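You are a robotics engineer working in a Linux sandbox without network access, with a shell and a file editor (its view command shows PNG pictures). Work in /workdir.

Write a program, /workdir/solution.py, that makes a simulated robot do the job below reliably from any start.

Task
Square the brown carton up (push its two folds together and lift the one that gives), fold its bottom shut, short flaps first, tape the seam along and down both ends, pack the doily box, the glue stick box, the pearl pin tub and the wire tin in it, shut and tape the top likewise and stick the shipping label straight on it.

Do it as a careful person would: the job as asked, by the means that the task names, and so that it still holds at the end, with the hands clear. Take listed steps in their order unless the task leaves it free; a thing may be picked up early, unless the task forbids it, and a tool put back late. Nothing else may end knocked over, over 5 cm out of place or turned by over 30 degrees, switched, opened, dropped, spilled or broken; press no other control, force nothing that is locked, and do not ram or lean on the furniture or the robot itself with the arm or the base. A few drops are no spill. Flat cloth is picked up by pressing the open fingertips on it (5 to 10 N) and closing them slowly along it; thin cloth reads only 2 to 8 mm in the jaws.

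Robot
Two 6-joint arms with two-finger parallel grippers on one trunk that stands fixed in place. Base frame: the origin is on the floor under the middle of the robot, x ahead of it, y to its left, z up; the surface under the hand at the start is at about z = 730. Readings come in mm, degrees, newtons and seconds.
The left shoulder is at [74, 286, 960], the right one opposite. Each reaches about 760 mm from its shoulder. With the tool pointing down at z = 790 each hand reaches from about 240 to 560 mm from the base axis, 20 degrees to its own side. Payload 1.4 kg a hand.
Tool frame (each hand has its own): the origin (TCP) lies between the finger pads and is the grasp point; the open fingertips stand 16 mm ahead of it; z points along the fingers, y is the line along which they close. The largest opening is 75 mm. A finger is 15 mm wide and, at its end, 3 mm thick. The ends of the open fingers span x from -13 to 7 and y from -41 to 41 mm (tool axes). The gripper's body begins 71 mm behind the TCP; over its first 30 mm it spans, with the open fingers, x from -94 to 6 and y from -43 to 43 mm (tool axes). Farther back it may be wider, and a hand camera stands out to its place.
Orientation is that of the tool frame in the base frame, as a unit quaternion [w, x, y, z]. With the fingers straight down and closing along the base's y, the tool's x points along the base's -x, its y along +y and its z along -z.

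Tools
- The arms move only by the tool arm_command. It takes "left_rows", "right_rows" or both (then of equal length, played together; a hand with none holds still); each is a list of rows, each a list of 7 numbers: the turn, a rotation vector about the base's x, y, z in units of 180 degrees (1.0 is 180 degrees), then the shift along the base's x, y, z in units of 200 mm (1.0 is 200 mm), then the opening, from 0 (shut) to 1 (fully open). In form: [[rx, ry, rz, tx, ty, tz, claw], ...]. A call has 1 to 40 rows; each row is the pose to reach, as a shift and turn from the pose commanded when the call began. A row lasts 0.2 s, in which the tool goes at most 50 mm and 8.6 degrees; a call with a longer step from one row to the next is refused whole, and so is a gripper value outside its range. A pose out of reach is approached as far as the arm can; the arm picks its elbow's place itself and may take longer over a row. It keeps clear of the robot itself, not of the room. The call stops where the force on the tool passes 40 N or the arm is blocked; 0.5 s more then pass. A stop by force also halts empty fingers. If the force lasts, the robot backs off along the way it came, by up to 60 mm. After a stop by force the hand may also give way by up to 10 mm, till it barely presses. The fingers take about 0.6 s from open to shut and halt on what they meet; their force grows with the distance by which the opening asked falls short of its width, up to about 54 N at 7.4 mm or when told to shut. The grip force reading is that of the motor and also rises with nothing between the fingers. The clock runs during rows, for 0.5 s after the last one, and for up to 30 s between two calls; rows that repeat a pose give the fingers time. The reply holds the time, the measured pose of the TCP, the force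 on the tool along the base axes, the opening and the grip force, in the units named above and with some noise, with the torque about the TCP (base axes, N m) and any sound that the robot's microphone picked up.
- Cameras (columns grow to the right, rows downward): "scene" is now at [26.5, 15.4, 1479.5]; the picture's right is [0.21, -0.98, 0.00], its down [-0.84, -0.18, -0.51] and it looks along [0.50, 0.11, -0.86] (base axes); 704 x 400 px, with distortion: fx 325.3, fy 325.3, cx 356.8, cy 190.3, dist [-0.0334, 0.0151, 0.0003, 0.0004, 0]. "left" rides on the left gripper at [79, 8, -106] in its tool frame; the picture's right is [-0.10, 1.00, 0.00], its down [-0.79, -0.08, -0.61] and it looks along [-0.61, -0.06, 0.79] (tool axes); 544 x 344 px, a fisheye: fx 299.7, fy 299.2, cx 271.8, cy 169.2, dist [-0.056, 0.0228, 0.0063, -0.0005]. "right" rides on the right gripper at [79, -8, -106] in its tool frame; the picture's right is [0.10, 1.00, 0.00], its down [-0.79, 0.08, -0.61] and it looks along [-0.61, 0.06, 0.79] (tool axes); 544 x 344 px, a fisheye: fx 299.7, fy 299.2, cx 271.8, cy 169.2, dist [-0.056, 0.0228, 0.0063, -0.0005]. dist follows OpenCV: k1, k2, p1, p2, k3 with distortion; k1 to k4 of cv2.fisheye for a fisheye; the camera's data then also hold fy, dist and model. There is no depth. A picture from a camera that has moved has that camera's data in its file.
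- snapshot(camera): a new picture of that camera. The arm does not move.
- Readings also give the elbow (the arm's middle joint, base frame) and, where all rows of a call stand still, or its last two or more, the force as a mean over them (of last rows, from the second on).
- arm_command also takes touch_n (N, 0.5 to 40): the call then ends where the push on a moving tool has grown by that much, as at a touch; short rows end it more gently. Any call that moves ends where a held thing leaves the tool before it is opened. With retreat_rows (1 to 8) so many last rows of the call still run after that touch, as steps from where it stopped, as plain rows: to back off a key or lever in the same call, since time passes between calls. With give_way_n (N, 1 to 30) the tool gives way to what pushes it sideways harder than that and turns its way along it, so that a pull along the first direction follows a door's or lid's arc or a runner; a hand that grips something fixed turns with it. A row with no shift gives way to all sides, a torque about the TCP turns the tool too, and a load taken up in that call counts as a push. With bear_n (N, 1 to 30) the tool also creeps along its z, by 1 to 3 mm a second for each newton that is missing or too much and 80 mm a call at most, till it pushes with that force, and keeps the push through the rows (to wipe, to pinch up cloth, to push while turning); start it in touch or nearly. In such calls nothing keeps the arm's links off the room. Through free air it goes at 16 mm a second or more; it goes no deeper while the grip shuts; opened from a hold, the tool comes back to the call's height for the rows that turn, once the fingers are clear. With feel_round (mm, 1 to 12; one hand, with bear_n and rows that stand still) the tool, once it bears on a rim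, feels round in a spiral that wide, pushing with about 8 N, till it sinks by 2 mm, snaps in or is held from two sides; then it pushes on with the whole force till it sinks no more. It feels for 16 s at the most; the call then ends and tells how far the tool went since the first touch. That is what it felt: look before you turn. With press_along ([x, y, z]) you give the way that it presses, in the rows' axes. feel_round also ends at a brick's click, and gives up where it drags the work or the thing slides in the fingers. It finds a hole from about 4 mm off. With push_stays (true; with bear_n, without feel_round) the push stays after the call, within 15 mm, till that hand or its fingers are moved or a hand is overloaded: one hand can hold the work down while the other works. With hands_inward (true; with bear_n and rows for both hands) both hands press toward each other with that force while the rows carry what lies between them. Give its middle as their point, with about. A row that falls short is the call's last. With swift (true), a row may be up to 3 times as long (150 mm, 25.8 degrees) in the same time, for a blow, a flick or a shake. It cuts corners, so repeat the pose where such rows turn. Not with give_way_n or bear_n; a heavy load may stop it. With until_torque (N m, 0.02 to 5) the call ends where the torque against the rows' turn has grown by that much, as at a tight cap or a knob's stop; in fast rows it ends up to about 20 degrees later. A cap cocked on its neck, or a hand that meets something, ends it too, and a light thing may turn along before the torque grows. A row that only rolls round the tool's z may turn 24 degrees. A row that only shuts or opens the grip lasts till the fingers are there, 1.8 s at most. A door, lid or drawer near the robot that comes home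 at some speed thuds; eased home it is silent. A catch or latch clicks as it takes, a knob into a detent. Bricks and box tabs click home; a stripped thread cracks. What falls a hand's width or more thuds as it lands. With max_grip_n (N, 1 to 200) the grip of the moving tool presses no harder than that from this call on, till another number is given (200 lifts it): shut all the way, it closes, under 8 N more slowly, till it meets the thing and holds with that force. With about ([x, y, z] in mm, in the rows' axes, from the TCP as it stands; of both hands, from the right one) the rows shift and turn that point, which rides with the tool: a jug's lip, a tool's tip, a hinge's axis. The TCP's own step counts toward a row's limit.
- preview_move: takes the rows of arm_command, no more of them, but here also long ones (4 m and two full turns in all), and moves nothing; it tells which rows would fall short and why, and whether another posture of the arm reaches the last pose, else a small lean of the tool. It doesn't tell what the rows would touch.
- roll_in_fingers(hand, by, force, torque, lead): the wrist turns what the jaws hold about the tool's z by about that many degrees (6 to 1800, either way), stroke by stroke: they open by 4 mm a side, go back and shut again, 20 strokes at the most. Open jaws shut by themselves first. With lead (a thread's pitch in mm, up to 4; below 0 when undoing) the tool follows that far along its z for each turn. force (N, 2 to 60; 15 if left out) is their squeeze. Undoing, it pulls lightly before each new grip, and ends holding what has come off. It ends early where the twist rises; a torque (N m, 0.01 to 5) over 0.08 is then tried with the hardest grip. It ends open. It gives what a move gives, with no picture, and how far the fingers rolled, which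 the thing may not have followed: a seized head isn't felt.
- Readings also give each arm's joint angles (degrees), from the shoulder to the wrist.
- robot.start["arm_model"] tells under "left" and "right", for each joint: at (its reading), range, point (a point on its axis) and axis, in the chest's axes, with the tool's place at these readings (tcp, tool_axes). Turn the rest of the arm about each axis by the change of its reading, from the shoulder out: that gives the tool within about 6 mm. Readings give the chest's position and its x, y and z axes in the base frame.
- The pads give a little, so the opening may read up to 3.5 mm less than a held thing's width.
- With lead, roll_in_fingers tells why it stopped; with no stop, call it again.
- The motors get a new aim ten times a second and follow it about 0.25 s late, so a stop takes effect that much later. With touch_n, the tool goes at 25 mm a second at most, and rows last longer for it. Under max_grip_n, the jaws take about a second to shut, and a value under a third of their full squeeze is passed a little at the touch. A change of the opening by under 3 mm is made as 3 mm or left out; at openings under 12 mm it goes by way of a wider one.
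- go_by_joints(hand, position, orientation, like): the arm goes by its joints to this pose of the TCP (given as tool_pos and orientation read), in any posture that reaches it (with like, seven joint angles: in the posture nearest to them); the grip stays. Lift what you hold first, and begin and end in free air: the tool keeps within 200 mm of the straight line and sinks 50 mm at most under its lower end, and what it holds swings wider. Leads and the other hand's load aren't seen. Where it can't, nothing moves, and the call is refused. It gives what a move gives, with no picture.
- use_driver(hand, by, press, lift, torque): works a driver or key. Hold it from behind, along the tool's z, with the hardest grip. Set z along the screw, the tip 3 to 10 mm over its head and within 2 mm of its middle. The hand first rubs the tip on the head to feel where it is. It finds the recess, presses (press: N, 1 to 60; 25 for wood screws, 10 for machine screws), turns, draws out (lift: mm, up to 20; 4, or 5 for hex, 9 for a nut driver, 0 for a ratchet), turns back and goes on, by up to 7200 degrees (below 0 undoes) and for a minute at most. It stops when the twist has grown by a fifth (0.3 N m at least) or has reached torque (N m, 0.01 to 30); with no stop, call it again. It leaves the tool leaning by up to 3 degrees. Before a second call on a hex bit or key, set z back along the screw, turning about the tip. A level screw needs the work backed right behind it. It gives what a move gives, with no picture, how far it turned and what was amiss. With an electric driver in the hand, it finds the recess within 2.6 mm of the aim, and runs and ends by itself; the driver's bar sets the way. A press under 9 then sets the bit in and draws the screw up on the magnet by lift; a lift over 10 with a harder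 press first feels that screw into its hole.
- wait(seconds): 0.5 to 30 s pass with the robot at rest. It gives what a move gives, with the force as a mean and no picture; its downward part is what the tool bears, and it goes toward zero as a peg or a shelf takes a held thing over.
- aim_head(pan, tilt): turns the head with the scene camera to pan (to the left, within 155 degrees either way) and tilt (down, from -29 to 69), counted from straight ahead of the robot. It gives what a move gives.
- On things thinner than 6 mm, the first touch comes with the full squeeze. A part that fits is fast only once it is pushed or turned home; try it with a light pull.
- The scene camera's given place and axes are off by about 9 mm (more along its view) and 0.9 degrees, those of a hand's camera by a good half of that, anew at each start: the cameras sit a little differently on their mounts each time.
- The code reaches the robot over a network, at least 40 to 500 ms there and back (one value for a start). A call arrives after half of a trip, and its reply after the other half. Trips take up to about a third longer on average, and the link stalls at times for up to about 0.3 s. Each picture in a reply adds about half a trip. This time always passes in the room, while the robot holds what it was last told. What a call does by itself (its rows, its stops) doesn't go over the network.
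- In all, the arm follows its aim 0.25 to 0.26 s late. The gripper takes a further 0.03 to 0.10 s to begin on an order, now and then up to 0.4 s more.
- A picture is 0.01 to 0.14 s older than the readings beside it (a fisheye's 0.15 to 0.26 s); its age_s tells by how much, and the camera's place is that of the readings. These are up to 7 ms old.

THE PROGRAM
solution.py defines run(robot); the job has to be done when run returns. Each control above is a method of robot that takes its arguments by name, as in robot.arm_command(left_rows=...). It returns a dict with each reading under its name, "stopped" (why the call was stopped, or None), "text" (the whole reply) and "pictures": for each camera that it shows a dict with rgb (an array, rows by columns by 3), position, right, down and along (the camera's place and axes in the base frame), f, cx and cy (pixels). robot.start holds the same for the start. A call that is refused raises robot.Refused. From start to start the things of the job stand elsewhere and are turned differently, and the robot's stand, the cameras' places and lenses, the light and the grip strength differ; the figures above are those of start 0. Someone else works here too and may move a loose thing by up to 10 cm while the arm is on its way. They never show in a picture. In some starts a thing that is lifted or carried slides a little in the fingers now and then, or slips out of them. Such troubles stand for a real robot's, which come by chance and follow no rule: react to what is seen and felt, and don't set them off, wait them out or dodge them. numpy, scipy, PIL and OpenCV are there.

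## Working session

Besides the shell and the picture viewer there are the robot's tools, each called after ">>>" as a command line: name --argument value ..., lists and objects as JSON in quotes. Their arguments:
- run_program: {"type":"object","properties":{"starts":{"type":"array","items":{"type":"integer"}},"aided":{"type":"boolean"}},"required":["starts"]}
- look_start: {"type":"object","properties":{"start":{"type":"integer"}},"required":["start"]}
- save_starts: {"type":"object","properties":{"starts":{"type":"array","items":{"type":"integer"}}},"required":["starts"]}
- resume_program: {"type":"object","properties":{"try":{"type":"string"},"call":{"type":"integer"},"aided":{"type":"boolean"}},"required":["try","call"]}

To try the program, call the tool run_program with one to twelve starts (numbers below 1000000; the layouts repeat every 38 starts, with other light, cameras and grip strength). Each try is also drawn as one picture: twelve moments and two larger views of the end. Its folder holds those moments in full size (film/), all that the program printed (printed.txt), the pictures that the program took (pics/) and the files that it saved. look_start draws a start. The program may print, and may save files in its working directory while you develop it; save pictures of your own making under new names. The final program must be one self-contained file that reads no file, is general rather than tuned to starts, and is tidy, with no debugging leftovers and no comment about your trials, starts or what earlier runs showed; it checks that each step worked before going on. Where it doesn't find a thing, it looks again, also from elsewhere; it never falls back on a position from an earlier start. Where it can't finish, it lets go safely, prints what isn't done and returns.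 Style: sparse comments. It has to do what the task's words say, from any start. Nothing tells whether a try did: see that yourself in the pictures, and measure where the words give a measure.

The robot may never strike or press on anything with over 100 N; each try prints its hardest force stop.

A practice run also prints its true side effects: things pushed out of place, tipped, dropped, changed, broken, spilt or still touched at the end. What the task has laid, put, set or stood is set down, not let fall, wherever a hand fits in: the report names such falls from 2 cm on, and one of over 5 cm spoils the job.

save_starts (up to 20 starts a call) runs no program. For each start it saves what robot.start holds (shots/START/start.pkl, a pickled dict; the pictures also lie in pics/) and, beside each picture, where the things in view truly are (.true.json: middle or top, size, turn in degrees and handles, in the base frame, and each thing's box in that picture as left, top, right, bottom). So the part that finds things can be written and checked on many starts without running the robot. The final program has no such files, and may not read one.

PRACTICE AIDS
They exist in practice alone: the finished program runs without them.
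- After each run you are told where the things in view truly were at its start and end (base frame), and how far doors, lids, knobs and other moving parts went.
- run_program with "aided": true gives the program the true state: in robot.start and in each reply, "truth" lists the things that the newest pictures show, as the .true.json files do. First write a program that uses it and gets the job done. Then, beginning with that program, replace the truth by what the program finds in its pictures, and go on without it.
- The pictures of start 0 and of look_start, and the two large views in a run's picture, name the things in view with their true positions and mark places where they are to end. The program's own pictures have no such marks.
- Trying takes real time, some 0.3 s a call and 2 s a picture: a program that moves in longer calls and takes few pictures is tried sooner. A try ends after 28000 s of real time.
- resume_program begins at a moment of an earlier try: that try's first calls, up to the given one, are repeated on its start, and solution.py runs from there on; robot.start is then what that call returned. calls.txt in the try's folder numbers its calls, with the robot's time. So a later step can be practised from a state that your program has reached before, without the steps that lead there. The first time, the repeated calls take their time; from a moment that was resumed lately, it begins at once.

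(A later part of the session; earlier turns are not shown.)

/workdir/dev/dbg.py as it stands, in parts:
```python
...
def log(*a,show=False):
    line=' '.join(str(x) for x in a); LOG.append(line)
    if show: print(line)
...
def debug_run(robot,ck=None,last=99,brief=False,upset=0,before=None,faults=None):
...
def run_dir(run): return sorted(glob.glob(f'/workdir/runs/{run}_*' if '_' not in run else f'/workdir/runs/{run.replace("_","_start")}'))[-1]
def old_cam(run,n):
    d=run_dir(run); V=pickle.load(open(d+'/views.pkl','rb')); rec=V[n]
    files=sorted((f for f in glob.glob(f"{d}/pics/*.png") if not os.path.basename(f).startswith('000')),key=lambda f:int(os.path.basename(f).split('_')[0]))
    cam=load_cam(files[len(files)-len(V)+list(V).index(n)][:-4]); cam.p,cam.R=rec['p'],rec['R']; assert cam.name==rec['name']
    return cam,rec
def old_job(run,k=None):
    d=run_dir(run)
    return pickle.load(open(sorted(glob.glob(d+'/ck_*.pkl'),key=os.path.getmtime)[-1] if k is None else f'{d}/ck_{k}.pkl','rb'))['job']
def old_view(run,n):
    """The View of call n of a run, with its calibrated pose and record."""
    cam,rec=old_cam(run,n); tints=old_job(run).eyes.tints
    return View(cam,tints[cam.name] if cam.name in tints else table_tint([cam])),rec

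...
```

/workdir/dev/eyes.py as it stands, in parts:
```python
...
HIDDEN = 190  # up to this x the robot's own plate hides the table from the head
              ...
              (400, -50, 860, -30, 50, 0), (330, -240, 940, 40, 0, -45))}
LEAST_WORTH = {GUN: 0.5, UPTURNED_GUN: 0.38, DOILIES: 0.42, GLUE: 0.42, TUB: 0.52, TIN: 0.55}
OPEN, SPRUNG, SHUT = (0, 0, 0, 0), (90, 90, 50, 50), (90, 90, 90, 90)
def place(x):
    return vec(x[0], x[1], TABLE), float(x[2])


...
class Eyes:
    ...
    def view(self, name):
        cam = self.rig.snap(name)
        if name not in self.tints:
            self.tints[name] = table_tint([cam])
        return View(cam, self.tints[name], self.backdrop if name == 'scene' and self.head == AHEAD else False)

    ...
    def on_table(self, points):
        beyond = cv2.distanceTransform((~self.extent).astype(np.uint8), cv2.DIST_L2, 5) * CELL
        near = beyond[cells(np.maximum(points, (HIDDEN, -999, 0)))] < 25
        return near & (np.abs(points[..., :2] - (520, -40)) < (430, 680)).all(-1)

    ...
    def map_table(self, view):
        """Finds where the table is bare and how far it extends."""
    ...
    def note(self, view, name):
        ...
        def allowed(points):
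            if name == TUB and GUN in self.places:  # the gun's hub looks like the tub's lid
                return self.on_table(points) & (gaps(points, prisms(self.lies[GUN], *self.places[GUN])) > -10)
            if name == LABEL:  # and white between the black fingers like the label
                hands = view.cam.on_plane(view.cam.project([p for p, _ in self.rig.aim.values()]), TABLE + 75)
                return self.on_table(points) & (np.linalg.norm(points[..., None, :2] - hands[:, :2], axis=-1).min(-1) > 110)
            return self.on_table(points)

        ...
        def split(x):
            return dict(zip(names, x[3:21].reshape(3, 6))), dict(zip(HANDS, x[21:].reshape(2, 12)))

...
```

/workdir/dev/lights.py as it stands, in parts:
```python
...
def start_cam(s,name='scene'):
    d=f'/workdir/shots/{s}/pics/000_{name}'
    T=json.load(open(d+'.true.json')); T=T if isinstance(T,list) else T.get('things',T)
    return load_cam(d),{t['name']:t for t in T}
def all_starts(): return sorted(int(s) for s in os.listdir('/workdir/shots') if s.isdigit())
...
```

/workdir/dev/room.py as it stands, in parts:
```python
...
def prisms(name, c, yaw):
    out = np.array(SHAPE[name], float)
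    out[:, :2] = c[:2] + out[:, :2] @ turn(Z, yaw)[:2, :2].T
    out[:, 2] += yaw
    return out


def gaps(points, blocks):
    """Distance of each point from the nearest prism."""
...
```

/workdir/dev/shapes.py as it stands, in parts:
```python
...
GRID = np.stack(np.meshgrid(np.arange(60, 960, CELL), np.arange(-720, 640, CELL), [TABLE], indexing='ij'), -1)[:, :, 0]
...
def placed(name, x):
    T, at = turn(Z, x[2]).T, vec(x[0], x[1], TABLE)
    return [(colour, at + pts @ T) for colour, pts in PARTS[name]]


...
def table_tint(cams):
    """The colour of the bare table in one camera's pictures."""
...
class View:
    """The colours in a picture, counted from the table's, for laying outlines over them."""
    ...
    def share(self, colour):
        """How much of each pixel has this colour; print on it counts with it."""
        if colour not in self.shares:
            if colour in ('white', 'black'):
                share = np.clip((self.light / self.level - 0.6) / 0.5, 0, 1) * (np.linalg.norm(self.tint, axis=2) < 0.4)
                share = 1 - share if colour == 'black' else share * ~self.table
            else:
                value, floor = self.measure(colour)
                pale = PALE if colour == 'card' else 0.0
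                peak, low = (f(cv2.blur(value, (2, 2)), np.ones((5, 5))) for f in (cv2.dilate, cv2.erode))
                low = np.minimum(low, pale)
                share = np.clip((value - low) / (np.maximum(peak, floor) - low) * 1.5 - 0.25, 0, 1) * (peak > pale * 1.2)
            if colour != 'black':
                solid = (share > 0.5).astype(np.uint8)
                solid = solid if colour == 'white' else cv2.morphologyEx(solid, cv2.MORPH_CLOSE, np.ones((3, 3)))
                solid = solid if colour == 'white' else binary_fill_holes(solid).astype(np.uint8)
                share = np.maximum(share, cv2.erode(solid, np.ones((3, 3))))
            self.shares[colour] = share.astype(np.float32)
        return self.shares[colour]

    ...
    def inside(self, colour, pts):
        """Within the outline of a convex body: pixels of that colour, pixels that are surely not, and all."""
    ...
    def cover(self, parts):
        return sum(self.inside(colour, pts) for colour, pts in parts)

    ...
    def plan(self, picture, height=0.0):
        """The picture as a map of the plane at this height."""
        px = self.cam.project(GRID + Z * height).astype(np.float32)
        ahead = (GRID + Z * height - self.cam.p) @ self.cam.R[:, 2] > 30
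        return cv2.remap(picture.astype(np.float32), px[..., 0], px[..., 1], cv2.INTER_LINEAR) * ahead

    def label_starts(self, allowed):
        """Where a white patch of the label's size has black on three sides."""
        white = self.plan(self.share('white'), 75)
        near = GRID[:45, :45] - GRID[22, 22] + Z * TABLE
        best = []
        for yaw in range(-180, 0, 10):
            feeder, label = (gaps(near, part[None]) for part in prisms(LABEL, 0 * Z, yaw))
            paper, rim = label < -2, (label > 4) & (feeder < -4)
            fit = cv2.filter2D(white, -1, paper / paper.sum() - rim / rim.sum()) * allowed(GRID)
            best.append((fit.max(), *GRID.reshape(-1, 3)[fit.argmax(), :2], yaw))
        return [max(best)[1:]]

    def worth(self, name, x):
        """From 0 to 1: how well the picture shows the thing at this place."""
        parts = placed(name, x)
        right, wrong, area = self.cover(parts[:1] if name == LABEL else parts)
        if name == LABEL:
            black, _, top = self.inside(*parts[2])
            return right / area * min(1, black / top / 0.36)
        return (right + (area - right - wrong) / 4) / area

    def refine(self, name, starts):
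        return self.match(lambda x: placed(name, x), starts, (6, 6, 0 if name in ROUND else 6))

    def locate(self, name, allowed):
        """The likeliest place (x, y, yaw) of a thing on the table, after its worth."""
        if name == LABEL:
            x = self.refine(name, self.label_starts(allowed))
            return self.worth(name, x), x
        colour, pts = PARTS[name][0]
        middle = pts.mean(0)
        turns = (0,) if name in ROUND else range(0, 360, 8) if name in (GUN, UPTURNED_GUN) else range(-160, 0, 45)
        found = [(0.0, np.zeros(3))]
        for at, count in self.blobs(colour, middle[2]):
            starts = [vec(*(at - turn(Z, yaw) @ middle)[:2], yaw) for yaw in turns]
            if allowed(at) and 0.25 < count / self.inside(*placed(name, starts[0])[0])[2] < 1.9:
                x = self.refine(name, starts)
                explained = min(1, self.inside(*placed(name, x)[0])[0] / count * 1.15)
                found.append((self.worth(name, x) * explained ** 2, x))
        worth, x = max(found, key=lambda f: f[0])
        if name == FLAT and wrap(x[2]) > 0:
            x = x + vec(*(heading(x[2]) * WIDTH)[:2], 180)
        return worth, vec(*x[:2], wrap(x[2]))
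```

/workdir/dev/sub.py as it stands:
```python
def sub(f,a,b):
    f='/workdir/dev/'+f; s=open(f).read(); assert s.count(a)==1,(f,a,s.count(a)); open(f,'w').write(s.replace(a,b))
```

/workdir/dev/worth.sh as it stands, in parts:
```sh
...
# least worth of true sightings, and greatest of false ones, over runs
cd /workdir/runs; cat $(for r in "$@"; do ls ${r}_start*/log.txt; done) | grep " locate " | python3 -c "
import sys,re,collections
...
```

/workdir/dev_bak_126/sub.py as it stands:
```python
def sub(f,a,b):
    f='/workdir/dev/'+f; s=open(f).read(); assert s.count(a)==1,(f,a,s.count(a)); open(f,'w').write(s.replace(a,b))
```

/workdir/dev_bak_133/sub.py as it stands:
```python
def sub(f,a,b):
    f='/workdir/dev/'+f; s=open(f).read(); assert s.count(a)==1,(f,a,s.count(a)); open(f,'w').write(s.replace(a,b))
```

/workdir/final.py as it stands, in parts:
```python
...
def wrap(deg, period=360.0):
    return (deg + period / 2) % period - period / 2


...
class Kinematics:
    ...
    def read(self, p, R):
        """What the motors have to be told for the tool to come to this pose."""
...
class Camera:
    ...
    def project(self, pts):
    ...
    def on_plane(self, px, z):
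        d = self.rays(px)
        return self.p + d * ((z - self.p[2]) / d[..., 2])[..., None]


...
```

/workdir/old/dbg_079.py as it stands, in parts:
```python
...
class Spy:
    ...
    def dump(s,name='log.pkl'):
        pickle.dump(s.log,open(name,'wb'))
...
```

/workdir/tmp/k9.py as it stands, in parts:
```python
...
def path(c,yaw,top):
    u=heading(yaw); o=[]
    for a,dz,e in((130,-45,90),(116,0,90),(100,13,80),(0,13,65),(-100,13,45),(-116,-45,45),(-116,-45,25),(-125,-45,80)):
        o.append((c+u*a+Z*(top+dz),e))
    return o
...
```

View /workdir/tmp/a.png

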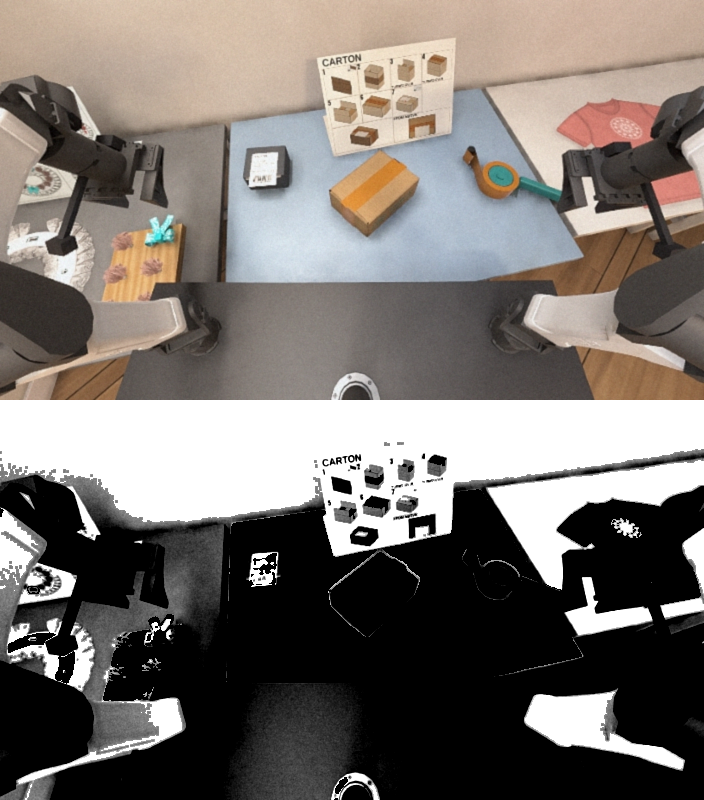

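```bash
cd /workdir/dev; cat > /tmp/t7.py <<'E'
import sys; sys.path.insert(0,'/workdir/dev')
from lights import *
import re
def jobs():
    o=[('s',s) for s in all_starts() if s not in (1036,2065)]
    for d in sorted(glob.glob('/workdir/runs/1[23][0-9]_start*')):
        if int(os.path.basename(d)[:3])<126 or not os.path.exists(d+'/log.txt'): continue
        for m in re.finditer(r'@(\d+) locate shipping label',open(d+'/log.txt').read()):
            if int(m[1])>200: o.append((os.path.basename(d).replace('start',''),int(m[1])))
    return o
def one(j):
    if j[0]=='s':
        cam,T=start_cam(j[1]); eyes=Eyes(None); eyes.tints['scene']=table_tint([cam]); view=View(cam,eyes.tints['scene']); eyes.map_table(view)
        hands=[vec(269,47,985),vec(239,-485,995)]
    else:
        try: view,rec=old_view(*j)
        except Exception: return j,9,0,0,0,0
        T=rec['truth']; eyes=old_job(j[0]).eyes; hands=[p for p,_ in HOME.values()]
    if LABEL not in T: return j,9,0,0,0,0
    c=vec(*T[LABEL]['centre'][:2],TABLE); d=lambda p: np.linalg.norm(p[...,:2]-c[:2],axis=-1)
    H=view.cam.on_plane(view.cam.project(hands),TABLE+75)
    ok=lambda p: eyes.on_table(p)&(np.linalg.norm(p[...,None,:2]-H[:,:2],axis=-1).min(-1)>110)&(p[...,0]>270)
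    w,x=view.locate(LABEL,ok); f,y=view.locate(LABEL,lambda p: ok(p)&(d(p)>90))
    return j,w,np.linalg.norm(x[:2]-c[:2]),wrap(x[2]-T[LABEL]['yaw'],180),f,y
from multiprocessing import Pool
R=[r for r in Pool(2).map(one,jobs()) if r[1]<9]
print(len(R),'true worth',np.round(np.percentile([r[1] for r in R],[0,2,10,50])*100),'false',np.round(np.percentile([r[4] for r in R],[50,90,98,100])*100))
Q=[r for r in R if r[0][0]!='s']; print('calibrated err',np.percentile([r[2] for r in Q],[50,90,100]),np.percentile([abs(r[3]) for r in Q],[50,90,100]))
for r in sorted(R,key=lambda r:r[1]-r[4])[:8]+[r for r in R if r[2]>40]: print(r[0],f'{r[1]:.2f} err {r[2]:.0f} false {r[4]:.2f}',r[5])
E
time python3 /tmp/t7.py
python3 - <<'E'
from sub import sub
sub('shapes.py',"""                solid = (share > 0.5).astype(np.uint8)
                solid = solid if colour == 'white' else cv2.morphologyEx(solid, cv2.MORPH_CLOSE, np.ones((3, 3)))
""","""                solid = cv2.morphologyEx((share > 0.5).astype(np.uint8), cv2.MORPH_CLOSE, np.ones((3, 3)))
""")
E
python3 /tmp/t7.py
```

```text
203 true worth [33. 67. 75. 95.] false [ 83.  98. 100. 101.]
calibrated err [  5.5 844.6 845.1] [ 0.8  8.6 10.2]
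('s', 2102) 0.70 err 28 false 1.01 [ 824.  -478.9  -82.4]
('s', 2052) 0.63 err 14 false 0.86 [ 693.5  236.  -172.3]
('s', 2021) 0.79 err 8 false 1.00 [ 796.  -543.   -69.5]
('s', 2031) 0.73 err 37 false 0.92 [ 278.4  489.8 -144.5]
('s', 2025) 0.79 err 7 false 0.97 [ 759.2  393.7 -154.9]
('s', 2040) 0.71 err 27 false 0.88 [ 754.2  355.9 -161.5]
('s', 2090) 0.73 err 14 false 0.89 [ 736.   241.5 -180.8]
('s', 2071) 0.70 err 19 false 0.86 [ 817.9 -443.8  -74.2]
('s', 0) 0.95 err 150 false 0.95 [ 661.6  180.2 -173.6]
('s', 1) 1.01 err 880 false 1.01 [ 868.  -547.4  -72.1]
('s', 5) 0.92 err 122 false 0.92 [ 688.6  293.7 -173.2]
('s', 6) 0.80 err 167 false 0.80 [ 634.7  136.9 -180.4]
('s', 10) 0.81 err 328 false 0.81 [ 754.2  432.6 -147. ]
('s', 12) 0.99 err 288 false 0.99 [ 696.   569.2 -163. ]
('s', 16) 0.90 err 226 false 0.90 [ 689.6  393.9 -154.8]
('s', 20) 0.94 err 227 false 0.94 [ 767.2  354.2 -166. ]
('s', 21) 0.85 err 236 false 0.85 [ 749.2  329.3 -159.6]
('s', 24) 0.84 err 50 false 0.75 [ 706.2  364.8 -168.2]
('s', 26) 0.86 err 287 false 0.86 [730.5  65.  -18.5]
('s', 27) 0.87 err 162 false 0.87 [ 566.5  142.3 -174.8]
('s', 29) 0.96 err 271 false 0.96 [ 736.4  481.9 -160.4]
('s', 31) 0.92 err 271 false 0.92 [ 742.4  438.6 -159.4]
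('s', 32) 0.55 err 217 false 0.55 [ 706.2  533.3 -162.2]
('s', 33) 0.70 err 215 false 0.70 [632.7  91.1 -80.8]
('s', 34) 0.89 err 170 false 0.89 [577.8 194.  -83.2]
('s', 36) 0.72 err 437 false 0.72 [ 617.9  -70.8 -169.5]
('s', 37) 0.99 err 831 false 0.99 [ 817.  -514.1  -73.8]
('s', 1014) 0.91 err 190 false 0.91 [ 783.1  327.6 -156.4]
('s', 1047) 0.85 err 359 false 0.85 [719.6  13.7 -16.9]
('s', 1058) 0.97 err 224 false 0.97 [ 730.8  504.6 -149.2]
('s', 1091) 0.89 err 790 false 0.89 [ 682.5 -479.2  -20. ]
('s', 2003) 0.86 err 180 false 0.86 [ 590.   124.8 -180. ]
('s', 2005) 0.72 err 259 false 0.72 [732.2 234.6 -46.4]
('s', 2007) 0.91 err 258 false 0.91 [ 728.3  438.2 -159.1]
('s', 2008) 0.74 err 386 false 0.74 [ 615.4   34.9 -174. ]
('s', 2009) 0.79 err 267 false 0.79 [776.5 135.2 -46. ]
('s', 2010) 0.94 err 41 false 0.58 [868.7  68.8 -91.1]
('s', 2012) 0.76 err 218 false 0.76 [586.  152.9 -75.5]
('s', 2013) 0.73 err 433 false 0.73 [ 682.6 -139.1 -178.5]
('s', 2014) 0.80 err 143 false 0.80 [ 642.9  306.1 -177.4]
('s', 2018) 0.99 err 785 false 0.99 [ 791.6 -462.2  -80. ]
('s', 2020) 0.89 err 158 false 0.89 [ 705.8  199.8 -180. ]
('s', 2023) 0.85 err 319 false 0.85 [644.2   3.2 -34.5]
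('s', 2024) 0.85 err 283 false 0.85 [ 744.5  365.3 -160.4]
('s', 2026) 0.95 err 247 false 0.95 [ 770.5  409.5 -158.9]
('s', 2029) 0.88 err 260 false 0.88 [ 792.6  444.  -159.2]
('s', 2030) 0.89 err 245 false 0.89 [692.5 170.9 -77.8]
('s', 2034) 0.97 err 307 false 0.97 [263.8 445.  -71.4]
('s', 2038) 0.82 err 184 false 0.82 [ 668.4  328.  -156.2]
('s', 2039) 0.75 err 423 false 0.75 [ 733.4 -159.2 -173.6]
('s', 2041) 0.87 err 139 false 0.87 [ 681.8  214.6 -177.2]
('s', 2043) 0.90 err 256 false 0.90 [ 693.1  516.6 -150. ]
('s', 2044) 0.68 err 834 false 0.68 [ 961.5 -495.1 -178.9]
('s', 2045) 0.76 err 161 false 0.76 [ 630.2  415.4 -154. ]
('s', 2046) 0.71 err 334 false 0.71 [ 610.   87. -177.]
('s', 2048) 0.83 err 189 false 0.83 [ 690.9  410.6 -159.6]
('s', 2050) 0.33 err 936 false 0.33 [ 326.6 -580.1 -174. ]
('s', 2053) 0.84 err 243 false 0.84 [719.2 100.2 -90. ]
('s', 2056) 0.93 err 341 false 0.93 [678.7 -32.  -36.1]
('s', 2059) 0.98 err 861 false 0.98 [ 824.8 -531.   -76.8]
('s', 2060) 0.38 err 205 false 0.38 [309.8 195.3 -88.9]
('s', 2061) 0.88 err 757 false 0.88 [ 705.5 -433.1  -19.6]
('s', 2062) 0.87 err 316 false 0.87 [707.1   0.2 -38.1]
('s', 2068) 0.75 err 398 false 0.75 [ 686.   -43.4 -170.6]
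('s', 2072) 0.67 err 178 false 0.67 [644.8 171.9 -11.5]
('s', 2073) 0.88 err 143 false 0.88 [ 649.8  261.9 -167.2]
('s', 2079) 0.92 err 329 false 0.92 [716.2   5.9 -38.7]
('s', 2080) 0.94 err 208 false 0.94 [ 755.6  421.3 -150.4]
('s', 2081) 0.75 err 313 false 0.75 [799.6 257.1 -49.2]
('s', 2083) 0.83 err 224 false 0.83 [ 700.   416.8 -153.8]
('s', 2084) 0.80 err 190 false 0.80 [ 696.7  496.4 -154.6]
('s', 2085) 0.93 err 226 false 0.93 [611.2  73.8 -79.1]
('s', 2086) 0.77 err 207 false 0.77 [ 708.2  417.1 -159.8]
('s', 2091) 0.86 err 235 false 0.86 [688.   82.9 -94.5]
('s', 2096) 0.96 err 78 false 0.96 [ 603.6  220.4 -173.8]
('s', 2098) 0.71 err 387 false 0.71 [ 630.3  -35.8 -174.2]
('s', 2100) 0.82 err 243 false 0.82 [ 670.5  399.3 -166. ]
('s', 2103) 0.92 err 297 false 0.92 [736.2  65.8 -29.4]
('s', 2107) 0.91 err 216 false 0.91 [ 737.4  420.6 -154. ]
('s', 2108) 0.95 err 144 false 0.95 [ 648.9  248.6 -174. ]
('133_4035', 521) 0.95 err 845 false 0.95 [ 802.1 -522.7  -78.1]
('133_4035', 528) 0.97 err 845 false 0.97 [ 801.1 -523.1  -74.8]
('133_4035', 535) 0.93 err 843 false 0.93 [ 796.4 -523.1  -76.4]
('133_4035', 542) 0.97 err 845 false 0.97 [ 801.3 -523.1  -74.8]
('133_4035', 549) 0.96 err 845 false 0.96 [ 801.3 -522.5  -76.2]
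('133_4035', 556) 0.96 err 845 false 0.96 [ 801.3 -522.5  -75.9]
('133_4035', 563) 0.96 err 845 false 0.96 [ 800.8 -522.9  -75.3]
203 true worth [33. 64. 75. 98.] false [ 83.  98. 100. 100.]
calibrated err [  5.   11.9 845.5] [ 0.6  2.1 10.6]
('s', 2034) 0.67 err 2 false 0.98 [263.4 444.6 -71. ]
('133_4035', 556) 0.68 err 5 false 0.97 [ 803.  -522.9  -74.2]
('133_4035', 542) 0.68 err 6 false 0.97 [ 801.7 -522.9  -75.3]
('133_4035', 521) 0.69 err 6 false 0.97 [ 802.4 -522.7  -75.3]
('s', 1014) 0.64 err 12 false 0.91 [ 778.   328.2 -166.2]
('133_4035', 549) 0.70 err 6 false 0.96 [ 801.3 -522.7  -76.1]
('s', 2102) 0.76 err 28 false 1.00 [ 823.1 -478.9  -78.9]
('s', 1) 0.75 err 17 false 0.98 [ 874.4 -547.9  -64. ]
('s', 0) 0.91 err 155 false 0.91 [ 667.8  181.9 -179.6]
('s', 6) 0.80 err 168 false 0.80 [ 635.4  136.8 -179.8]
('s', 10) 0.90 err 361 false 0.90 [835.6 116.7  -4. ]
('s', 12) 0.78 err 285 false 0.78 [ 695.6  566.4 -143.5]
('s', 16) 0.90 err 232 false 0.90 [ 695.6  394.6 -155.9]
('s', 20) 0.83 err 217 false 0.83 [684.2 152.8 -15.1]
('s', 21) 0.86 err 234 false 0.86 [ 747.2  329.5 -161.1]
('s', 24) 0.87 err 50 false 0.75 [ 706.2  364.8 -168.2]
('s', 26) 0.87 err 287 false 0.87 [730.5  65.  -18.5]
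('s', 27) 0.75 err 162 false 0.75 [ 586.4  141.9 -191.4]
('s', 29) 0.96 err 271 false 0.96 [ 736.8  480.9 -156.2]
('s', 31) 0.92 err 270 false 0.92 [ 742.4  436.8 -153.2]
('s', 32) 0.55 err 217 false 0.55 [ 706.2  533.3 -162.2]
('s', 33) 0.71 err 216 false 0.71 [634.8  91.3 -80. ]
('s', 34) 0.90 err 168 false 0.90 [569.1 192.7 -78.6]
('s', 36) 0.74 err 437 false 0.74 [ 617.   -71.6 -174. ]
('s', 37) 1.00 err 831 false 1.00 [ 817.  -513.9  -75.2]
('s', 1047) 0.85 err 357 false 0.85 [714.8  12.9 -16.8]
('s', 1058) 0.97 err 224 false 0.97 [ 730.8  504.6 -149.2]
('s', 2003) 0.86 err 180 false 0.86 [ 590.   124.8 -180. ]
('s', 2005) 0.73 err 262 false 0.73 [736.1 234.8 -46.2]
('s', 2007) 0.90 err 258 false 0.90 [ 728.1  438.2 -159.4]
('s', 2008) 0.74 err 385 false 0.74 [ 618.    36.6 -173.4]
('s', 2009) 0.80 err 266 false 0.80 [775.  134.8 -48.1]
('s', 2010) 0.99 err 41 false 0.68 [869.6  66.1 -86.1]
('s', 2012) 0.75 err 218 false 0.75 [584.9 152.3 -80. ]
('s', 2013) 0.74 err 434 false 0.74 [ 683.3 -139.2 -173.2]
('s', 2014) 0.84 err 142 false 0.84 [ 643.1  304.  -168.4]
('s', 2018) 0.99 err 785 false 0.99 [ 792.4 -462.2  -81.1]
('s', 2020) 0.89 err 158 false 0.89 [ 706.2  199.8 -180. ]
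('s', 2023) 0.85 err 319 false 0.85 [646.1   4.2 -30.6]
('s', 2024) 0.93 err 237 false 0.93 [718.5 156.5 -39.2]
('s', 2026) 0.93 err 300 false 0.93 [792.8 172.2  -2.5]
('s', 2029) 0.93 err 292 false 0.93 [805.1 194.5  -8.5]
('s', 2030) 0.86 err 257 false 0.86 [706.8 171.3 -96.8]
('s', 2038) 0.80 err 186 false 0.80 [ 669.3  330.6 -162.1]
('s', 2039) 0.75 err 424 false 0.75 [ 733.8 -160.  -171. ]
('s', 2041) 0.88 err 138 false 0.88 [ 679.9  212.8 -168.4]
('s', 2043) 0.96 err 254 false 0.96 [ 690.1  517.1 -156.8]
('s', 2044) 0.59 err 842 false 0.59 [ 967.5 -501.8 -178.1]
('s', 2045) 0.75 err 160 false 0.75 [ 630.   415.6 -154.2]
('s', 2046) 0.72 err 393 false 0.72 [ 614.8   27.7 -174.2]
('s', 2048) 0.83 err 187 false 0.83 [ 689.6  410.8 -160.8]
('s', 2050) 0.33 err 936 false 0.33 [ 327.  -580.6 -174.2]
('s', 2053) 0.79 err 237 false 0.79 [709.1  98.4 -84.4]
('s', 2056) 0.89 err 157 false 0.89 [ 695.1  204.  -175.3]
('s', 2059) 0.97 err 862 false 0.97 [ 827.4 -530.8  -74. ]
('s', 2060) 0.39 err 206 false 0.39 [308.7 195.9 -87. ]
('s', 2061) 0.91 err 756 false 0.91 [ 705.5 -432.   -19.2]
('s', 2062) 0.88 err 315 false 0.88 [706.9   0.4 -37.3]
('s', 2068) 0.75 err 397 false 0.75 [ 686.   -43.  -170.6]
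('s', 2072) 0.67 err 178 false 0.67 [644.8 171.9 -11.5]
('s', 2073) 0.90 err 140 false 0.90 [ 645.8  261.  -162.4]
('s', 2079) 0.75 err 410 false 0.75 [ 677.2  -93.7 -174.9]
('s', 2080) 0.89 err 234 false 0.89 [695.4 153.8 -10. ]
('s', 2081) 0.78 err 316 false 0.78 [802.4 256.9 -44. ]
('s', 2083) 0.90 err 311 false 0.90 [760.2 173.3   3.3]
('s', 2084) 0.80 err 190 false 0.80 [ 695.9  497.3 -157.8]
('s', 2085) 0.92 err 226 false 0.92 [611.4  73.8 -79.1]
('s', 2086) 0.77 err 207 false 0.77 [ 708.2  417.2 -160.2]
('s', 2091) 0.87 err 238 false 0.87 [ 694.    83.9 -100.7]
('s', 2096) 0.95 err 78 false 0.93 [716.2 -68.2 -75.1]
('s', 2098) 0.91 err 361 false 0.91 [672.   15.8 -89.6]
('s', 2100) 0.85 err 242 false 0.85 [ 670.9  397.6 -166. ]
('s', 2103) 0.98 err 301 false 0.98 [740.4  64.  -30.2]
('s', 2107) 0.91 err 214 false 0.91 [ 735.9  420.6 -153.2]
('s', 2108) 0.95 err 144 false 0.95 [ 648.9  248.6 -174. ]
('133_4035', 528) 0.98 err 846 false 0.98 [ 802.4 -523.1  -74.4]
('133_4035', 535) 0.93 err 844 false 0.93 [ 797.2 -523.2  -75.9]
('133_4035', 563) 0.97 err 845 false 0.97 [ 801.9 -522.9  -75.3]
real	1m26.782s
user	2m45.171s
sys	0m0.473s
```

```bash
cd /workdir/dev; cat > /tmp/mk.py <<'E'
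import sys; sys.path.insert(0,'/workdir/dev')
from lights import *
import re
out=[]; seen=set()
for d in sorted(glob.glob('/workdir/runs/1[0-3][0-9]_start*'),reverse=True):
    if not os.path.exists(d+'/views.pkl'): continue
    run=os.path.basename(d).replace('start',''); s=run.split('_')[1]
    ns=[int(m[1]) for m in re.finditer(r'@(\d+) locate shipping label',open(d+'/log.txt').read())]
    if not ns or s in seen: continue
    seen.add(s)
    for n in {ns[0],ns[-1]}:
        try:
            cam,rec=old_cam(run,n); e=old_job(run).eyes
            if cam.name=='scene' and LABEL in rec['truth'] and rec['truth'][LABEL]['centre'][2]<812 and rec['truth'][LABEL]['centre'][2]>800:
                out.append(((run,n),cam,e.tints['scene'],e.extent,rec['truth'][LABEL],[p for p,_ in HOME.values()]))
        except Exception as x: pass
print(len(out),len(seen))
for s in all_starts():
    if s in (1036,2065): continue
    cam,T=start_cam(s); eyes=Eyes(None); t=table_tint([cam]); eyes.map_table(View(cam,t))
    if LABEL in T: out.append((('s',s),cam,t,eyes.extent,T[LABEL],[vec(269,47,985),vec(239,-485,995)]))
pickle.dump(out,open('/tmp/labels.pkl','wb'))
E
python3 /tmp/mk.py; cat > /tmp/t7.py <<'E'
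import sys; sys.path.insert(0,'/workdir/dev')
from lights import *
D=pickle.load(open('/tmp/labels.pkl','rb'))
def one(k):
    j,cam,tint,extent,t,hands=D[k]; view=View(cam,tint); eyes=Eyes(None); eyes.extent=extent
    c=vec(*t['centre'][:2],TABLE); d=lambda p: np.linalg.norm(p[...,:2]-c[:2],axis=-1)
    ok=eyes.on_table
    w,x=view.locate(LABEL,ok) if j[0]!='s' else (9,c); f,y=view.locate(LABEL,lambda p: ok(p)&(d(p)>110))
    return j,w,np.linalg.norm(x[:2]-c[:2]),wrap(x[2]-t['yaw'],180),f,y
from multiprocessing import Pool
R=Pool(2).map(one,range(len(D)))
Q=[r for r in R if r[0][0]!='s']
print(len(Q),'true worth',np.round(np.percentile([r[1] for r in Q],[0,2,10,50])*100),'false',np.round(np.percentile([r[4] for r in R],[50,90,98,100])*100))
print('err',np.percentile([r[2] for r in Q],[50,90,100]),np.percentile([abs(r[3]) for r in Q],[50,90,100]))
for r in sorted(Q,key=lambda r:r[1]-r[4])[:4]+sorted(Q,key=lambda r:-r[2])[:3]+sorted(R,key=lambda r:-r[4])[:6]: print(r[0],f'{r[1]:.2f} err {r[2]:.0f} false {r[4]:.2f}',r[5])
E
python3 /tmp/t7.py
```

```text
169 88
169 true worth [31. 90. 98. 99.] false [ 92.  98.  99. 100.]
err [  4.7  11.  912.2] [ 0.7  1.9 89.4]
('118_1080', 499) 0.89 err 4 false 0.98 [ 861.8 -457.3  -74.8]
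('110_17', 502) 0.96 err 6 false 0.99 [ 794.  -451.8  -75.4]
('110_17', 66) 0.96 err 6 false 0.98 [  85.1  446.1 -160.8]
('118_1058', 66) 0.97 err 8 false 0.98 [  92.8  442.  -158. ]
('133_4035', 66) 0.89 err 912 false 0.89 [ 328.  -631.6    5.6]
('133_4035', 563) 0.90 err 911 false 0.90 [ 330.4 -630.4   13.8]
('107_1', 470) 0.97 err 856 false 0.97 [ 854.6 -526.6  -73. ]
('s', 2102) 9.00 err 0 false 1.00 [ 823.1 -478.9  -78.9]
('132_4030', 66) 0.99 err 13 false 1.00 [ 859.2 -473.9  -77.9]
('132_4030', 486) 1.00 err 13 false 1.00 [ 858.5 -474.6  -76.4]
('s', 37) 9.00 err 0 false 1.00 [ 817.  -513.9  -75.2]
('128_4020', 522) 0.99 err 1 false 1.00 [ 858.9 -522.3  -77.7]
('s', 2106) 9.00 err 0 false 0.99 [ 846.  -445.5  -80.4]
```

```bash
cd /workdir/dev; cat > /tmp/e2.py <<'E'
import sys; sys.path.insert(0,'/workdir/dev')
from sub import sub
sub('shapes.py','''        """Where a white patch of the label's size has black on three sides."""
        white = self.plan(self.share('white'), 75)
        near = GRID[:45, :45] - GRID[22, 22] + Z * TABLE
        best = []
        for yaw in range(-180, 0, 10):
            feeder, label = (gaps(near, part[None]) for part in prisms(LABEL, 0 * Z, yaw))
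            paper, rim = label < -2, (label > 4) & (feeder < -4)
            fit = cv2.filter2D(white, -1, paper / paper.sum() - rim / rim.sum()) * allowed(GRID)
            best.append((fit.max(), *GRID.reshape(-1, 3)[fit.argmax(), :2], yaw))
        return [max(best)[1:]]

    def worth(self, name, x):
        """From 0 to 1: how well the picture shows the thing at this place."""
        parts = placed(name, x)
        right, wrong, area = self.cover(parts[:1] if name == LABEL else parts)
        if name == LABEL:
            black, _, top = self.inside(*parts[2])
            return right / area * min(1, black / top / 0.36)
        return (right + (area - right - wrong) / 4) / area
''','''        """Where a white patch of the label's size has a narrow dark rim on three sides, after how well it does."""
        white, dark = (self.plan(picture, 75) for picture in (self.share('white'), self.dark))
        near = GRID[:65, :65] - GRID[32, 32] + Z * TABLE
        best, open_to = [], allowed(GRID)
        for yaw in range(-180, 0, 10):
            feeder, label = (gaps(near, part[None]) for part in prisms(LABEL, 0 * Z, yaw))
            paper, rim, around = (part / part.sum() for part in (label < -2, (label > 4) & (feeder < -4), (feeder > 8) & (feeder < 36)))
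            fit = (cv2.filter2D(white, -1, paper - rim - around / 2) + cv2.filter2D(dark, -1, rim - paper - around / 2)) / 2 * open_to
            best.append((fit.max(), *GRID.reshape(-1, 3)[fit.argmax(), :2], yaw))
        return max(best)[0], [max(best)[1:]]

    def worth(self, name, x):
        """From 0 to 1: how well the picture shows the thing at this place."""
        right, wrong, area = self.cover(placed(name, x))
        return (right + (area - right - wrong) / 4) / area
''')
sub('shapes.py','''            x = self.refine(name, self.label_starts(allowed))
            return self.worth(name, x), x
''','''            worth, starts = self.label_starts(allowed)
            return worth, self.refine(name, starts)
''')
E
python3 /tmp/e2.py; python3 /tmp/t7.py
```

```text
169 true worth [40. 46. 54. 82.] false [47. 55. 57. 70.]
err [  4.8  26.8 942.2] [ 0.9 70.3 89.4]
('133_4042', 66) 0.53 err 921 false 0.53 [  98.2 -439.8  -22. ]
('133_4037', 66) 0.54 err 879 false 0.54 [  82.8 -439.8  -28. ]
('133_4037', 642) 0.55 err 878 false 0.55 [  84.8 -440.4  -25. ]
('133_4035', 66) 0.56 err 817 false 0.56 [  91.  -444.   -22.4]
('132_4031', 535) 0.51 err 942 false 0.51 [  90.3 -436.8  -22. ]
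('110_3', 524) 0.52 err 939 false 0.52 [  92.1 -433.9  -10.4]
('110_3', 66) 0.52 err 933 false 0.52 [ 101.2 -434.6  -11.5]
('s', 2008) 9.00 err 0 false 0.70 [ 125.1  419.6 -186.4]
('s', 2046) 9.00 err 0 false 0.65 [ 121.3  436.9 -185.6]
('s', 2084) 9.00 err 0 false 0.62 [ 128.1  416.4 -198.9]
('s', 1058) 9.00 err 0 false 0.60 [ 122.6  415.7 -199.5]
('118_1058', 66) 0.77 err 6 false 0.58 [  92.8  442.  -158. ]
('132_4024', 66) 0.80 err 10 false 0.58 [  91.8 -432.9  -14.7]
```

```bash
cd /workdir/dev; cat > /tmp/t8.py <<'E'
import sys; sys.path.insert(0,'/workdir/dev')
from lights import *
D=[d for d in pickle.load(open('/tmp/labels.pkl','rb')) if d[0][0]!='s']
def one(k):
    j,cam,tint,extent,t,hands=D[k]; view=View(cam,tint)
    c=vec(*t['centre'][:2],TABLE); w,st=view.label_starts(lambda p: np.linalg.norm(p[...,:2]-c[:2],axis=-1)<25)
    x,y=np.rint(cam.project(vec(*t['centre']))).astype(int); cut=lambda a: a[y-32:y+32,x-32:x+32]
    g=lambda a: cv2.cvtColor((cut(a)*255).astype(np.uint8),cv2.COLOR_GRAY2BGR)
    return w,j,cv2.resize(np.vstack([cut(cam.rgb)[...,::-1],g(view.share('white')),g(view.dark)]),None,fx=2,fy=2,interpolation=cv2.INTER_NEAREST)
from multiprocessing import Pool
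R=sorted(Pool(2).map(one,range(len(D))),key=lambda r:r[0])
R=R[:20:2]; print([(r[1][0],round(float(r[0]),2)) for r in R]); cv2.imwrite('/workdir/tmp/a.png',np.hstack([r[2] for r in R]))
E
python3 /tmp/t8.py
```

```text
[('118_1047', 0.4), ('118_1047', 0.43), ('126_4004', 0.45), ('132_4031', 0.45), ('107_1', 0.46), ('133_4037', 0.5), ('133_4035', 0.51), ('133_4042', 0.52), ('126_4009', 0.53), ('133_4037', 0.53)]
```

View /workdir/tmp/a.png

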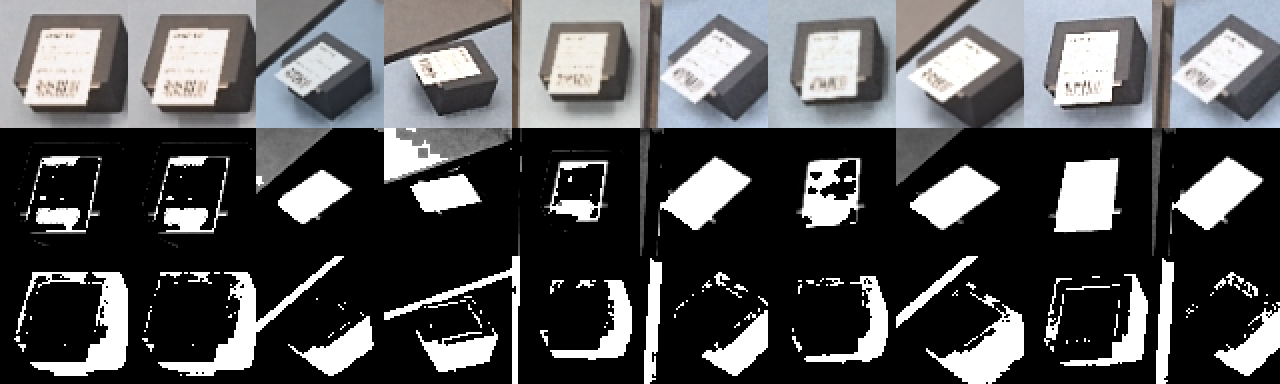

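```bash
cd /workdir/dev; cat > /tmp/e2.py <<'E'
import sys; sys.path.insert(0,'/workdir/dev')
from sub import sub
s=open('shapes.py').read(); a=s.index('        """Where a white patch of the label'); b=s.index('        return max(best)[0], [max(best)[1:]]')
sub('shapes.py',s[a:b],'''        """Where a white patch of the label's size has a dark rim on three sides and table around that, after how well it does."""
        bright, plain = np.clip((self.light / self.level - 0.65) / 0.3, 0, 1), np.linalg.norm(self.tint, axis=2) < 0.45
        maps = self.plan(bright * plain, 75), self.plan((1 - bright) * plain, 75), self.plan(self.table, 75)
        near = GRID[:65, :65] - GRID[32, 32] + Z * TABLE
        best, open_to = [], allowed(GRID)
        for yaw in range(-180, 0, 10):
            feeder, label = (gaps(near, part[None]) for part in prisms(LABEL, 0 * Z, yaw))
            parts = label < -2, (label > 4) & (feeder < -4), (feeder > 8) & (feeder < 36) & (label > 8)
            paper, rim, around = (cv2.filter2D(plan, -1, part / part.sum()) for plan, part in zip(maps, parts))
            fit = paper * rim * np.minimum(around / 0.2, 1) * open_to
            best.append((fit.max(), *GRID.reshape(-1, 3)[fit.argmax(), :2], yaw))
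''')
E
python3 /tmp/e2.py; python3 /tmp/t7.py; python3 - <<'E'
from sub import sub
sub('shapes.py',"else share * ~self.table","else share * ~(self.table & (self.light < 1.12 * self.level))")
E
python3 /tmp/t7.py | head -2
```

```text
169 true worth [88. 93. 94. 96.] false [66. 79. 86. 89.]
err [ 4.6  8.9 13.1] [0.8 1.8 6. ]
('132_4024', 66) 0.95 err 10 false 0.77 [  91.8 -432.9  -14.7]
('132_4024', 484) 0.95 err 11 false 0.77 [  84.3 -435.4  -10. ]
('128_4019', 66) 0.95 err 1 false 0.77 [  94.6 -437.1  -19. ]
('116_29', 516) 0.94 err 8 false 0.74 [  90.4 -433.1  -19. ]
('132_4030', 66) 0.96 err 13 false 0.69 [ 859.3 -473.9  -77.9]
('132_4030', 486) 0.96 err 13 false 0.70 [ 858.4 -474.2  -76.6]
('126_4004', 66) 0.93 err 12 false 0.73 [ 669.2 -540.6 -120.2]
('s', 2008) 9.00 err 0 false 0.89 [ 125.1  419.6 -186.4]
('s', 2067) 9.00 err 0 false 0.87 [536.  191.4 -80.8]
('s', 2031) 9.00 err 0 false 0.87 [583.8 235.  -81. ]
('s', 7) 9.00 err 0 false 0.87 [502.   80.8 -90. ]
('s', 2090) 9.00 err 0 false 0.86 [528.4 112.1 -89.2]
('s', 2040) 9.00 err 0 false 0.86 [449.1 251.5 -78.8]
169 true worth [88. 93. 94. 96.] false [66. 79. 86. 89.]
err [ 4.1  8.9 13.4] [0.6 1.5 2.8]
```

```bash
cd /workdir/dev; python3 - <<'E'
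from sub import sub
sub('eyes.py',"TUB: 0.52, TIN: 0.55}","TUB: 0.52, TIN: 0.55, LABEL: 0.75}")
sub('eyes.py',"""                return self.on_table(points) & (np.linalg.norm(points[..., None, :2] - hands[:, :2], axis=-1).min(-1) > 110)
""","""                clear = np.linalg.norm(points[..., None, :2] - hands[:, :2], axis=-1).min(-1) > 110
                return self.on_table(points) & clear & (points[..., 0] > HIDDEN + 40)
""")
E
cat > /tmp/t9.py <<'E'
import sys; sys.path.insert(0,'/workdir/dev')
from lights import *
def one(run):
    V=pickle.load(open(run_dir(run)+'/views.pkl','rb')); o=[]
    for n,rec in V.items():
        if rec['name']=='left' and n>66 and LABEL in rec['truth'] and 800<rec['truth'][LABEL]['centre'][2]<812:
            v,_=old_view(run,n); c=vec(*rec['truth'][LABEL]['centre']); px=v.cam.project(c)
            if (np.abs(px-(272,150))<(200,110)).all():
                w,x=v.locate(LABEL,lambda p:p[...,0]>230); o.append(f"{rec['where'][:7]} {w:.2f}/{np.linalg.norm(x[:2]-c[:2]):.0f}")
    return run,o
from multiprocessing import Pool
for r in Pool(2).map(one,[f'132_{s}' for s in range(4023,4035)]): print(*r)
E
python3 /tmp/t9.py
cat > /workdir/solution.py <<'E'
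import sys; sys.path.insert(0,'/workdir/dev')
from dbg import *
def run(robot): debug_run(robot,'133_4041/7',last=10,faults=(1.0,1,'stow:17[5-9]|stow:18',1))
E
grep -n "rig.follow({h: \[over(height) for height in (150" pack.py
```

```text
132_4023 ['view:37 0.82/7']
132_4024 ['view:37 0.52/4']
132_4025 ['view:37 0.85/9']
132_4026 ['view:37 0.48/126', 'view:37 0.91/16']
132_4027 ['view:37 0.88/10', 'view:37 0.88/10']
132_4028 []
132_4029 ['view:37 0.57/217', 'view:37 0.90/5']
132_4030 ['view:37 0.75/9']
132_4031 ['view:37 0.87/15']
132_4032 ['view:37 0.84/10']
132_4033 ['view:37 0.42/7']
132_4034 ['view:37 0.64/22']
184:        rig.follow({h: [over(height) for height in (150, 130, 100, 70, 45)]}, step=14, carrying=True)
```

```bash
cat > /workdir/solution.py <<'E'
import sys; sys.path.insert(0,'/workdir/dev')
from dbg import *
def run(robot): debug_run(robot,'133_4041/7',last=10,faults=(0.6,4,'stow:184',1))
E
```

```text
(no output)
```

>>> resume_program --try "133_start4041" --call 378 --aided true

```text
start 4041: the program ran to its end; ended at 1068 s after 199 calls; force stops 0; side effects: none; picture: runs/134_start4041/film.png
truly, at the start (base frame, mm): brown carton middle [412.0, -67.0, 732.0], turned -62.0 degrees; doily box middle [299.0, 249.0, 746.0], turned -45.0 degrees; brown carton inside top [377.0, -85.0, 803.0], turned -62.0 degrees; glue stick box middle [485.0, 130.0, 741.0], turned -23.0 degrees; pearl pin tub middle [684.0, -189.0, 747.0], turned -91.0 degrees; wire tin middle [700.0, -291.0, 743.0], turned -65.0 degrees; shipping label middle [604.0, 332.0, 805.0], turned -95.0 degrees; doily ruffle middle [285.0, 574.0, 769.0], turned 31.0 degrees; ribbon bow middle [390.0, 595.0, 762.0], turned 101.0 degrees; doily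 ruffle middle [202.0, 558.0, 769.0], turned -16.0 degrees; brown carton back bottom flap middle [404.0, -228.0, 741.0], turned to 0.0 degrees (shut 90.0, open 0.0); doily ruffle middle [268.0, 659.0, 769.0], turned -110.0 degrees; doily ruffle middle [351.0, 675.0, 769.0], turned -63.0 degrees; brown carton front bottom flap middle [340.0, -104.0, 732.0], turned to 0.0 degrees (shut 90.0, open 0.0); pick board middle [277.0, 617.0, 743.0], turned -79.0 degrees; brown carton left bottom flap middle [329.0, -76.0, 738.0], turned to 0.0 degrees (shut 90.0, open 0.0)
truly, at the end (base frame, mm): brown carton middle [407.0, 59.0, 777.0], turned -50.0 degrees; doily box middle [328.0, 15.0, 753.0], turned -58.0 degrees; brown carton inside top [352.0, 13.0, 738.0], turned -50.0 degrees; glue stick box middle [373.0, 47.0, 748.0], turned -50.0 degrees; pearl pin tub middle [375.0, 45.0, 777.0], turned -162.0 degrees; wire tin middle [305.0, 47.0, 782.0], turned -40.0 degrees; shipping label middle [604.0, 332.0, 805.0], turned -95.0 degrees; doily ruffle middle [285.0, 574.0, 769.0], turned 31.0 degrees; doily ruffle middle [202.0, 558.0, 769.0], turned -16.0 degrees; ribbon bow middle [390.0, 595.0, 762.0], turned 101.0 degrees; doily ruffle middle [268.0, 659.0, 769.0], turned -110.0 degrees; doily ruffle middle [186.0, 643.0, 769.0], turned -157.0 degrees; pick board middle [277.0, 617.0, 743.0], turned -79.0 degrees; doily ruffle middle [351.0, 675.0, 769.0], turned -63.0 degrees; brown carton left top flap middle [288.0, 89.0, 855.0], turned to -1.2 degrees (shut 90.0, open 0.0); teal tape gun middle [531.0, -397.0, 759.0], turned 65.0 degrees
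truly, parts that move: brown carton back bottom flap turns from 90 (shut) to 0 (open) degrees: 0 at the start, -1.3 to 90.3 on the way, 90 at the end; brown carton front bottom flap turns from 90 (shut) to 0 (open) degrees: 0 at the start, -0.1 to 90.4 on the way, 90 at the end; brown carton left bottom flap turns from 90 (shut) to 0 (open) degrees: 0 at the start, -5.1 to 96.6 on the way, 89.7 at the end; brown carton left top flap turns from 90 (shut) to 0 (open) degrees: 0 at the start, -3.2 to 0 on the way, -1.2 at the end; brown carton left wall turns from 90 (shut) to 0 (open) degrees: 2 at the start, 2 to 135 on the way, 87.2 at the end; brown carton front top flap turns from 90 (shut) to 0 (open) degrees: 0 at the start, -1.5 to 2.9 on the way, -1.4 at the end; brown carton back top flap turns from 90 (shut) to 0 (open) degrees: 0 at the start, -1.7 to 2.6 on the way, -1.4 at the end; brown carton back wall turns from 90 (shut) to 0 (open) degrees: 178 at the start, 45 to 178 on the way, 92.8 at the end
== 7 packing the glue stick box call 378 t0 | c[406, 52, 777] y-44 t90 bbf=90 fbf=90 lbf=90 lw=87 rbf=90
  #390 HEARD thud stow:184<pack:241
!! #391 Upset INJECTED drop row 7/13 at [369.  11. 849.] stow:184<pack:241 stow:184<pack:241
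  #416 stow:190<pack:241 {'max_grip_n': 200} L [383.7  34.5 769.1] F[-2.3  1.8  1.6] o48.4   {'the left forearm leant on something, up to 6 N': ''}
  #417 stow:192<pack:241  L [361.2  11.6 951. ] F[-1.   1.  -1.3] o48.4   {'the left forearm leant on something, up to 4 N': ''}
== 8 packing the doily box call 422 t788 | c[404, 56, 777] y-45 t90 bbf=90 fbf=90 lbf=90 lw=87 rbf=90 | glue -16,38,18 y1 t0
!! #435 Upset INJECTED drop row 8/13 at [351.  -1. 841.] stow:184<pack:241 stow:184<pack:241
  #456 pick:77<retrieve:229  L [348.9   8.9 807.1] F[-0.4  1.  -0.6] o30.6  stopped in row 3 (left hand): the held thing left the tool; the commanded pose is now the measured one 
!! #456 Upset stopped in row 3 (left hand): the held thing left the tool; the commanded pose is now the measured one pick:77<retrieve:229
!! #474 Upset the hand met something over the doily box pick:69<retrieve:229
!! #492 Upset the hand met something over the doily box pick:69<retrieve:229
!! #510 Upset the hand met something over the doily box pick:69<retrieve:229
== 9 packing the wire tin call 527 t974 | c[407, 59, 777] y-50 t90 bbf=90 fbf=90 lbf=90 lw=87 rbf=90 | doily -20,-19,23 y-8 t0 | glue -16,38,18 y0 t0
== 10 packing the pearl pin tub call 547 t1013 | c[407, 59, 777] y-50 t90 bbf=90 fbf=90 lbf=90 lw=87 rbf=90 | doily -20,-19,23 y-8 t0 | glue -16,38,18 y0 t0 | wire -60,-13,52 y10 t0
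!! #560 Upset INJECTED drop row 7/11 at [346.  10. 858.] stow:184<pack:241 stow:184<pack:241
== 11 folding the top shut call 577 t1068 | c[407, 59, 777] y-50 t90 bbf=90 fbf=90 lbf=90 lw=87 rbf=90 | doily -21,-17,23 y-8 t0 | glue -16,38,18 y0 t0 | pearl -13,38,47 y68 t0 | wire -60,-14,52 y10 t0
```

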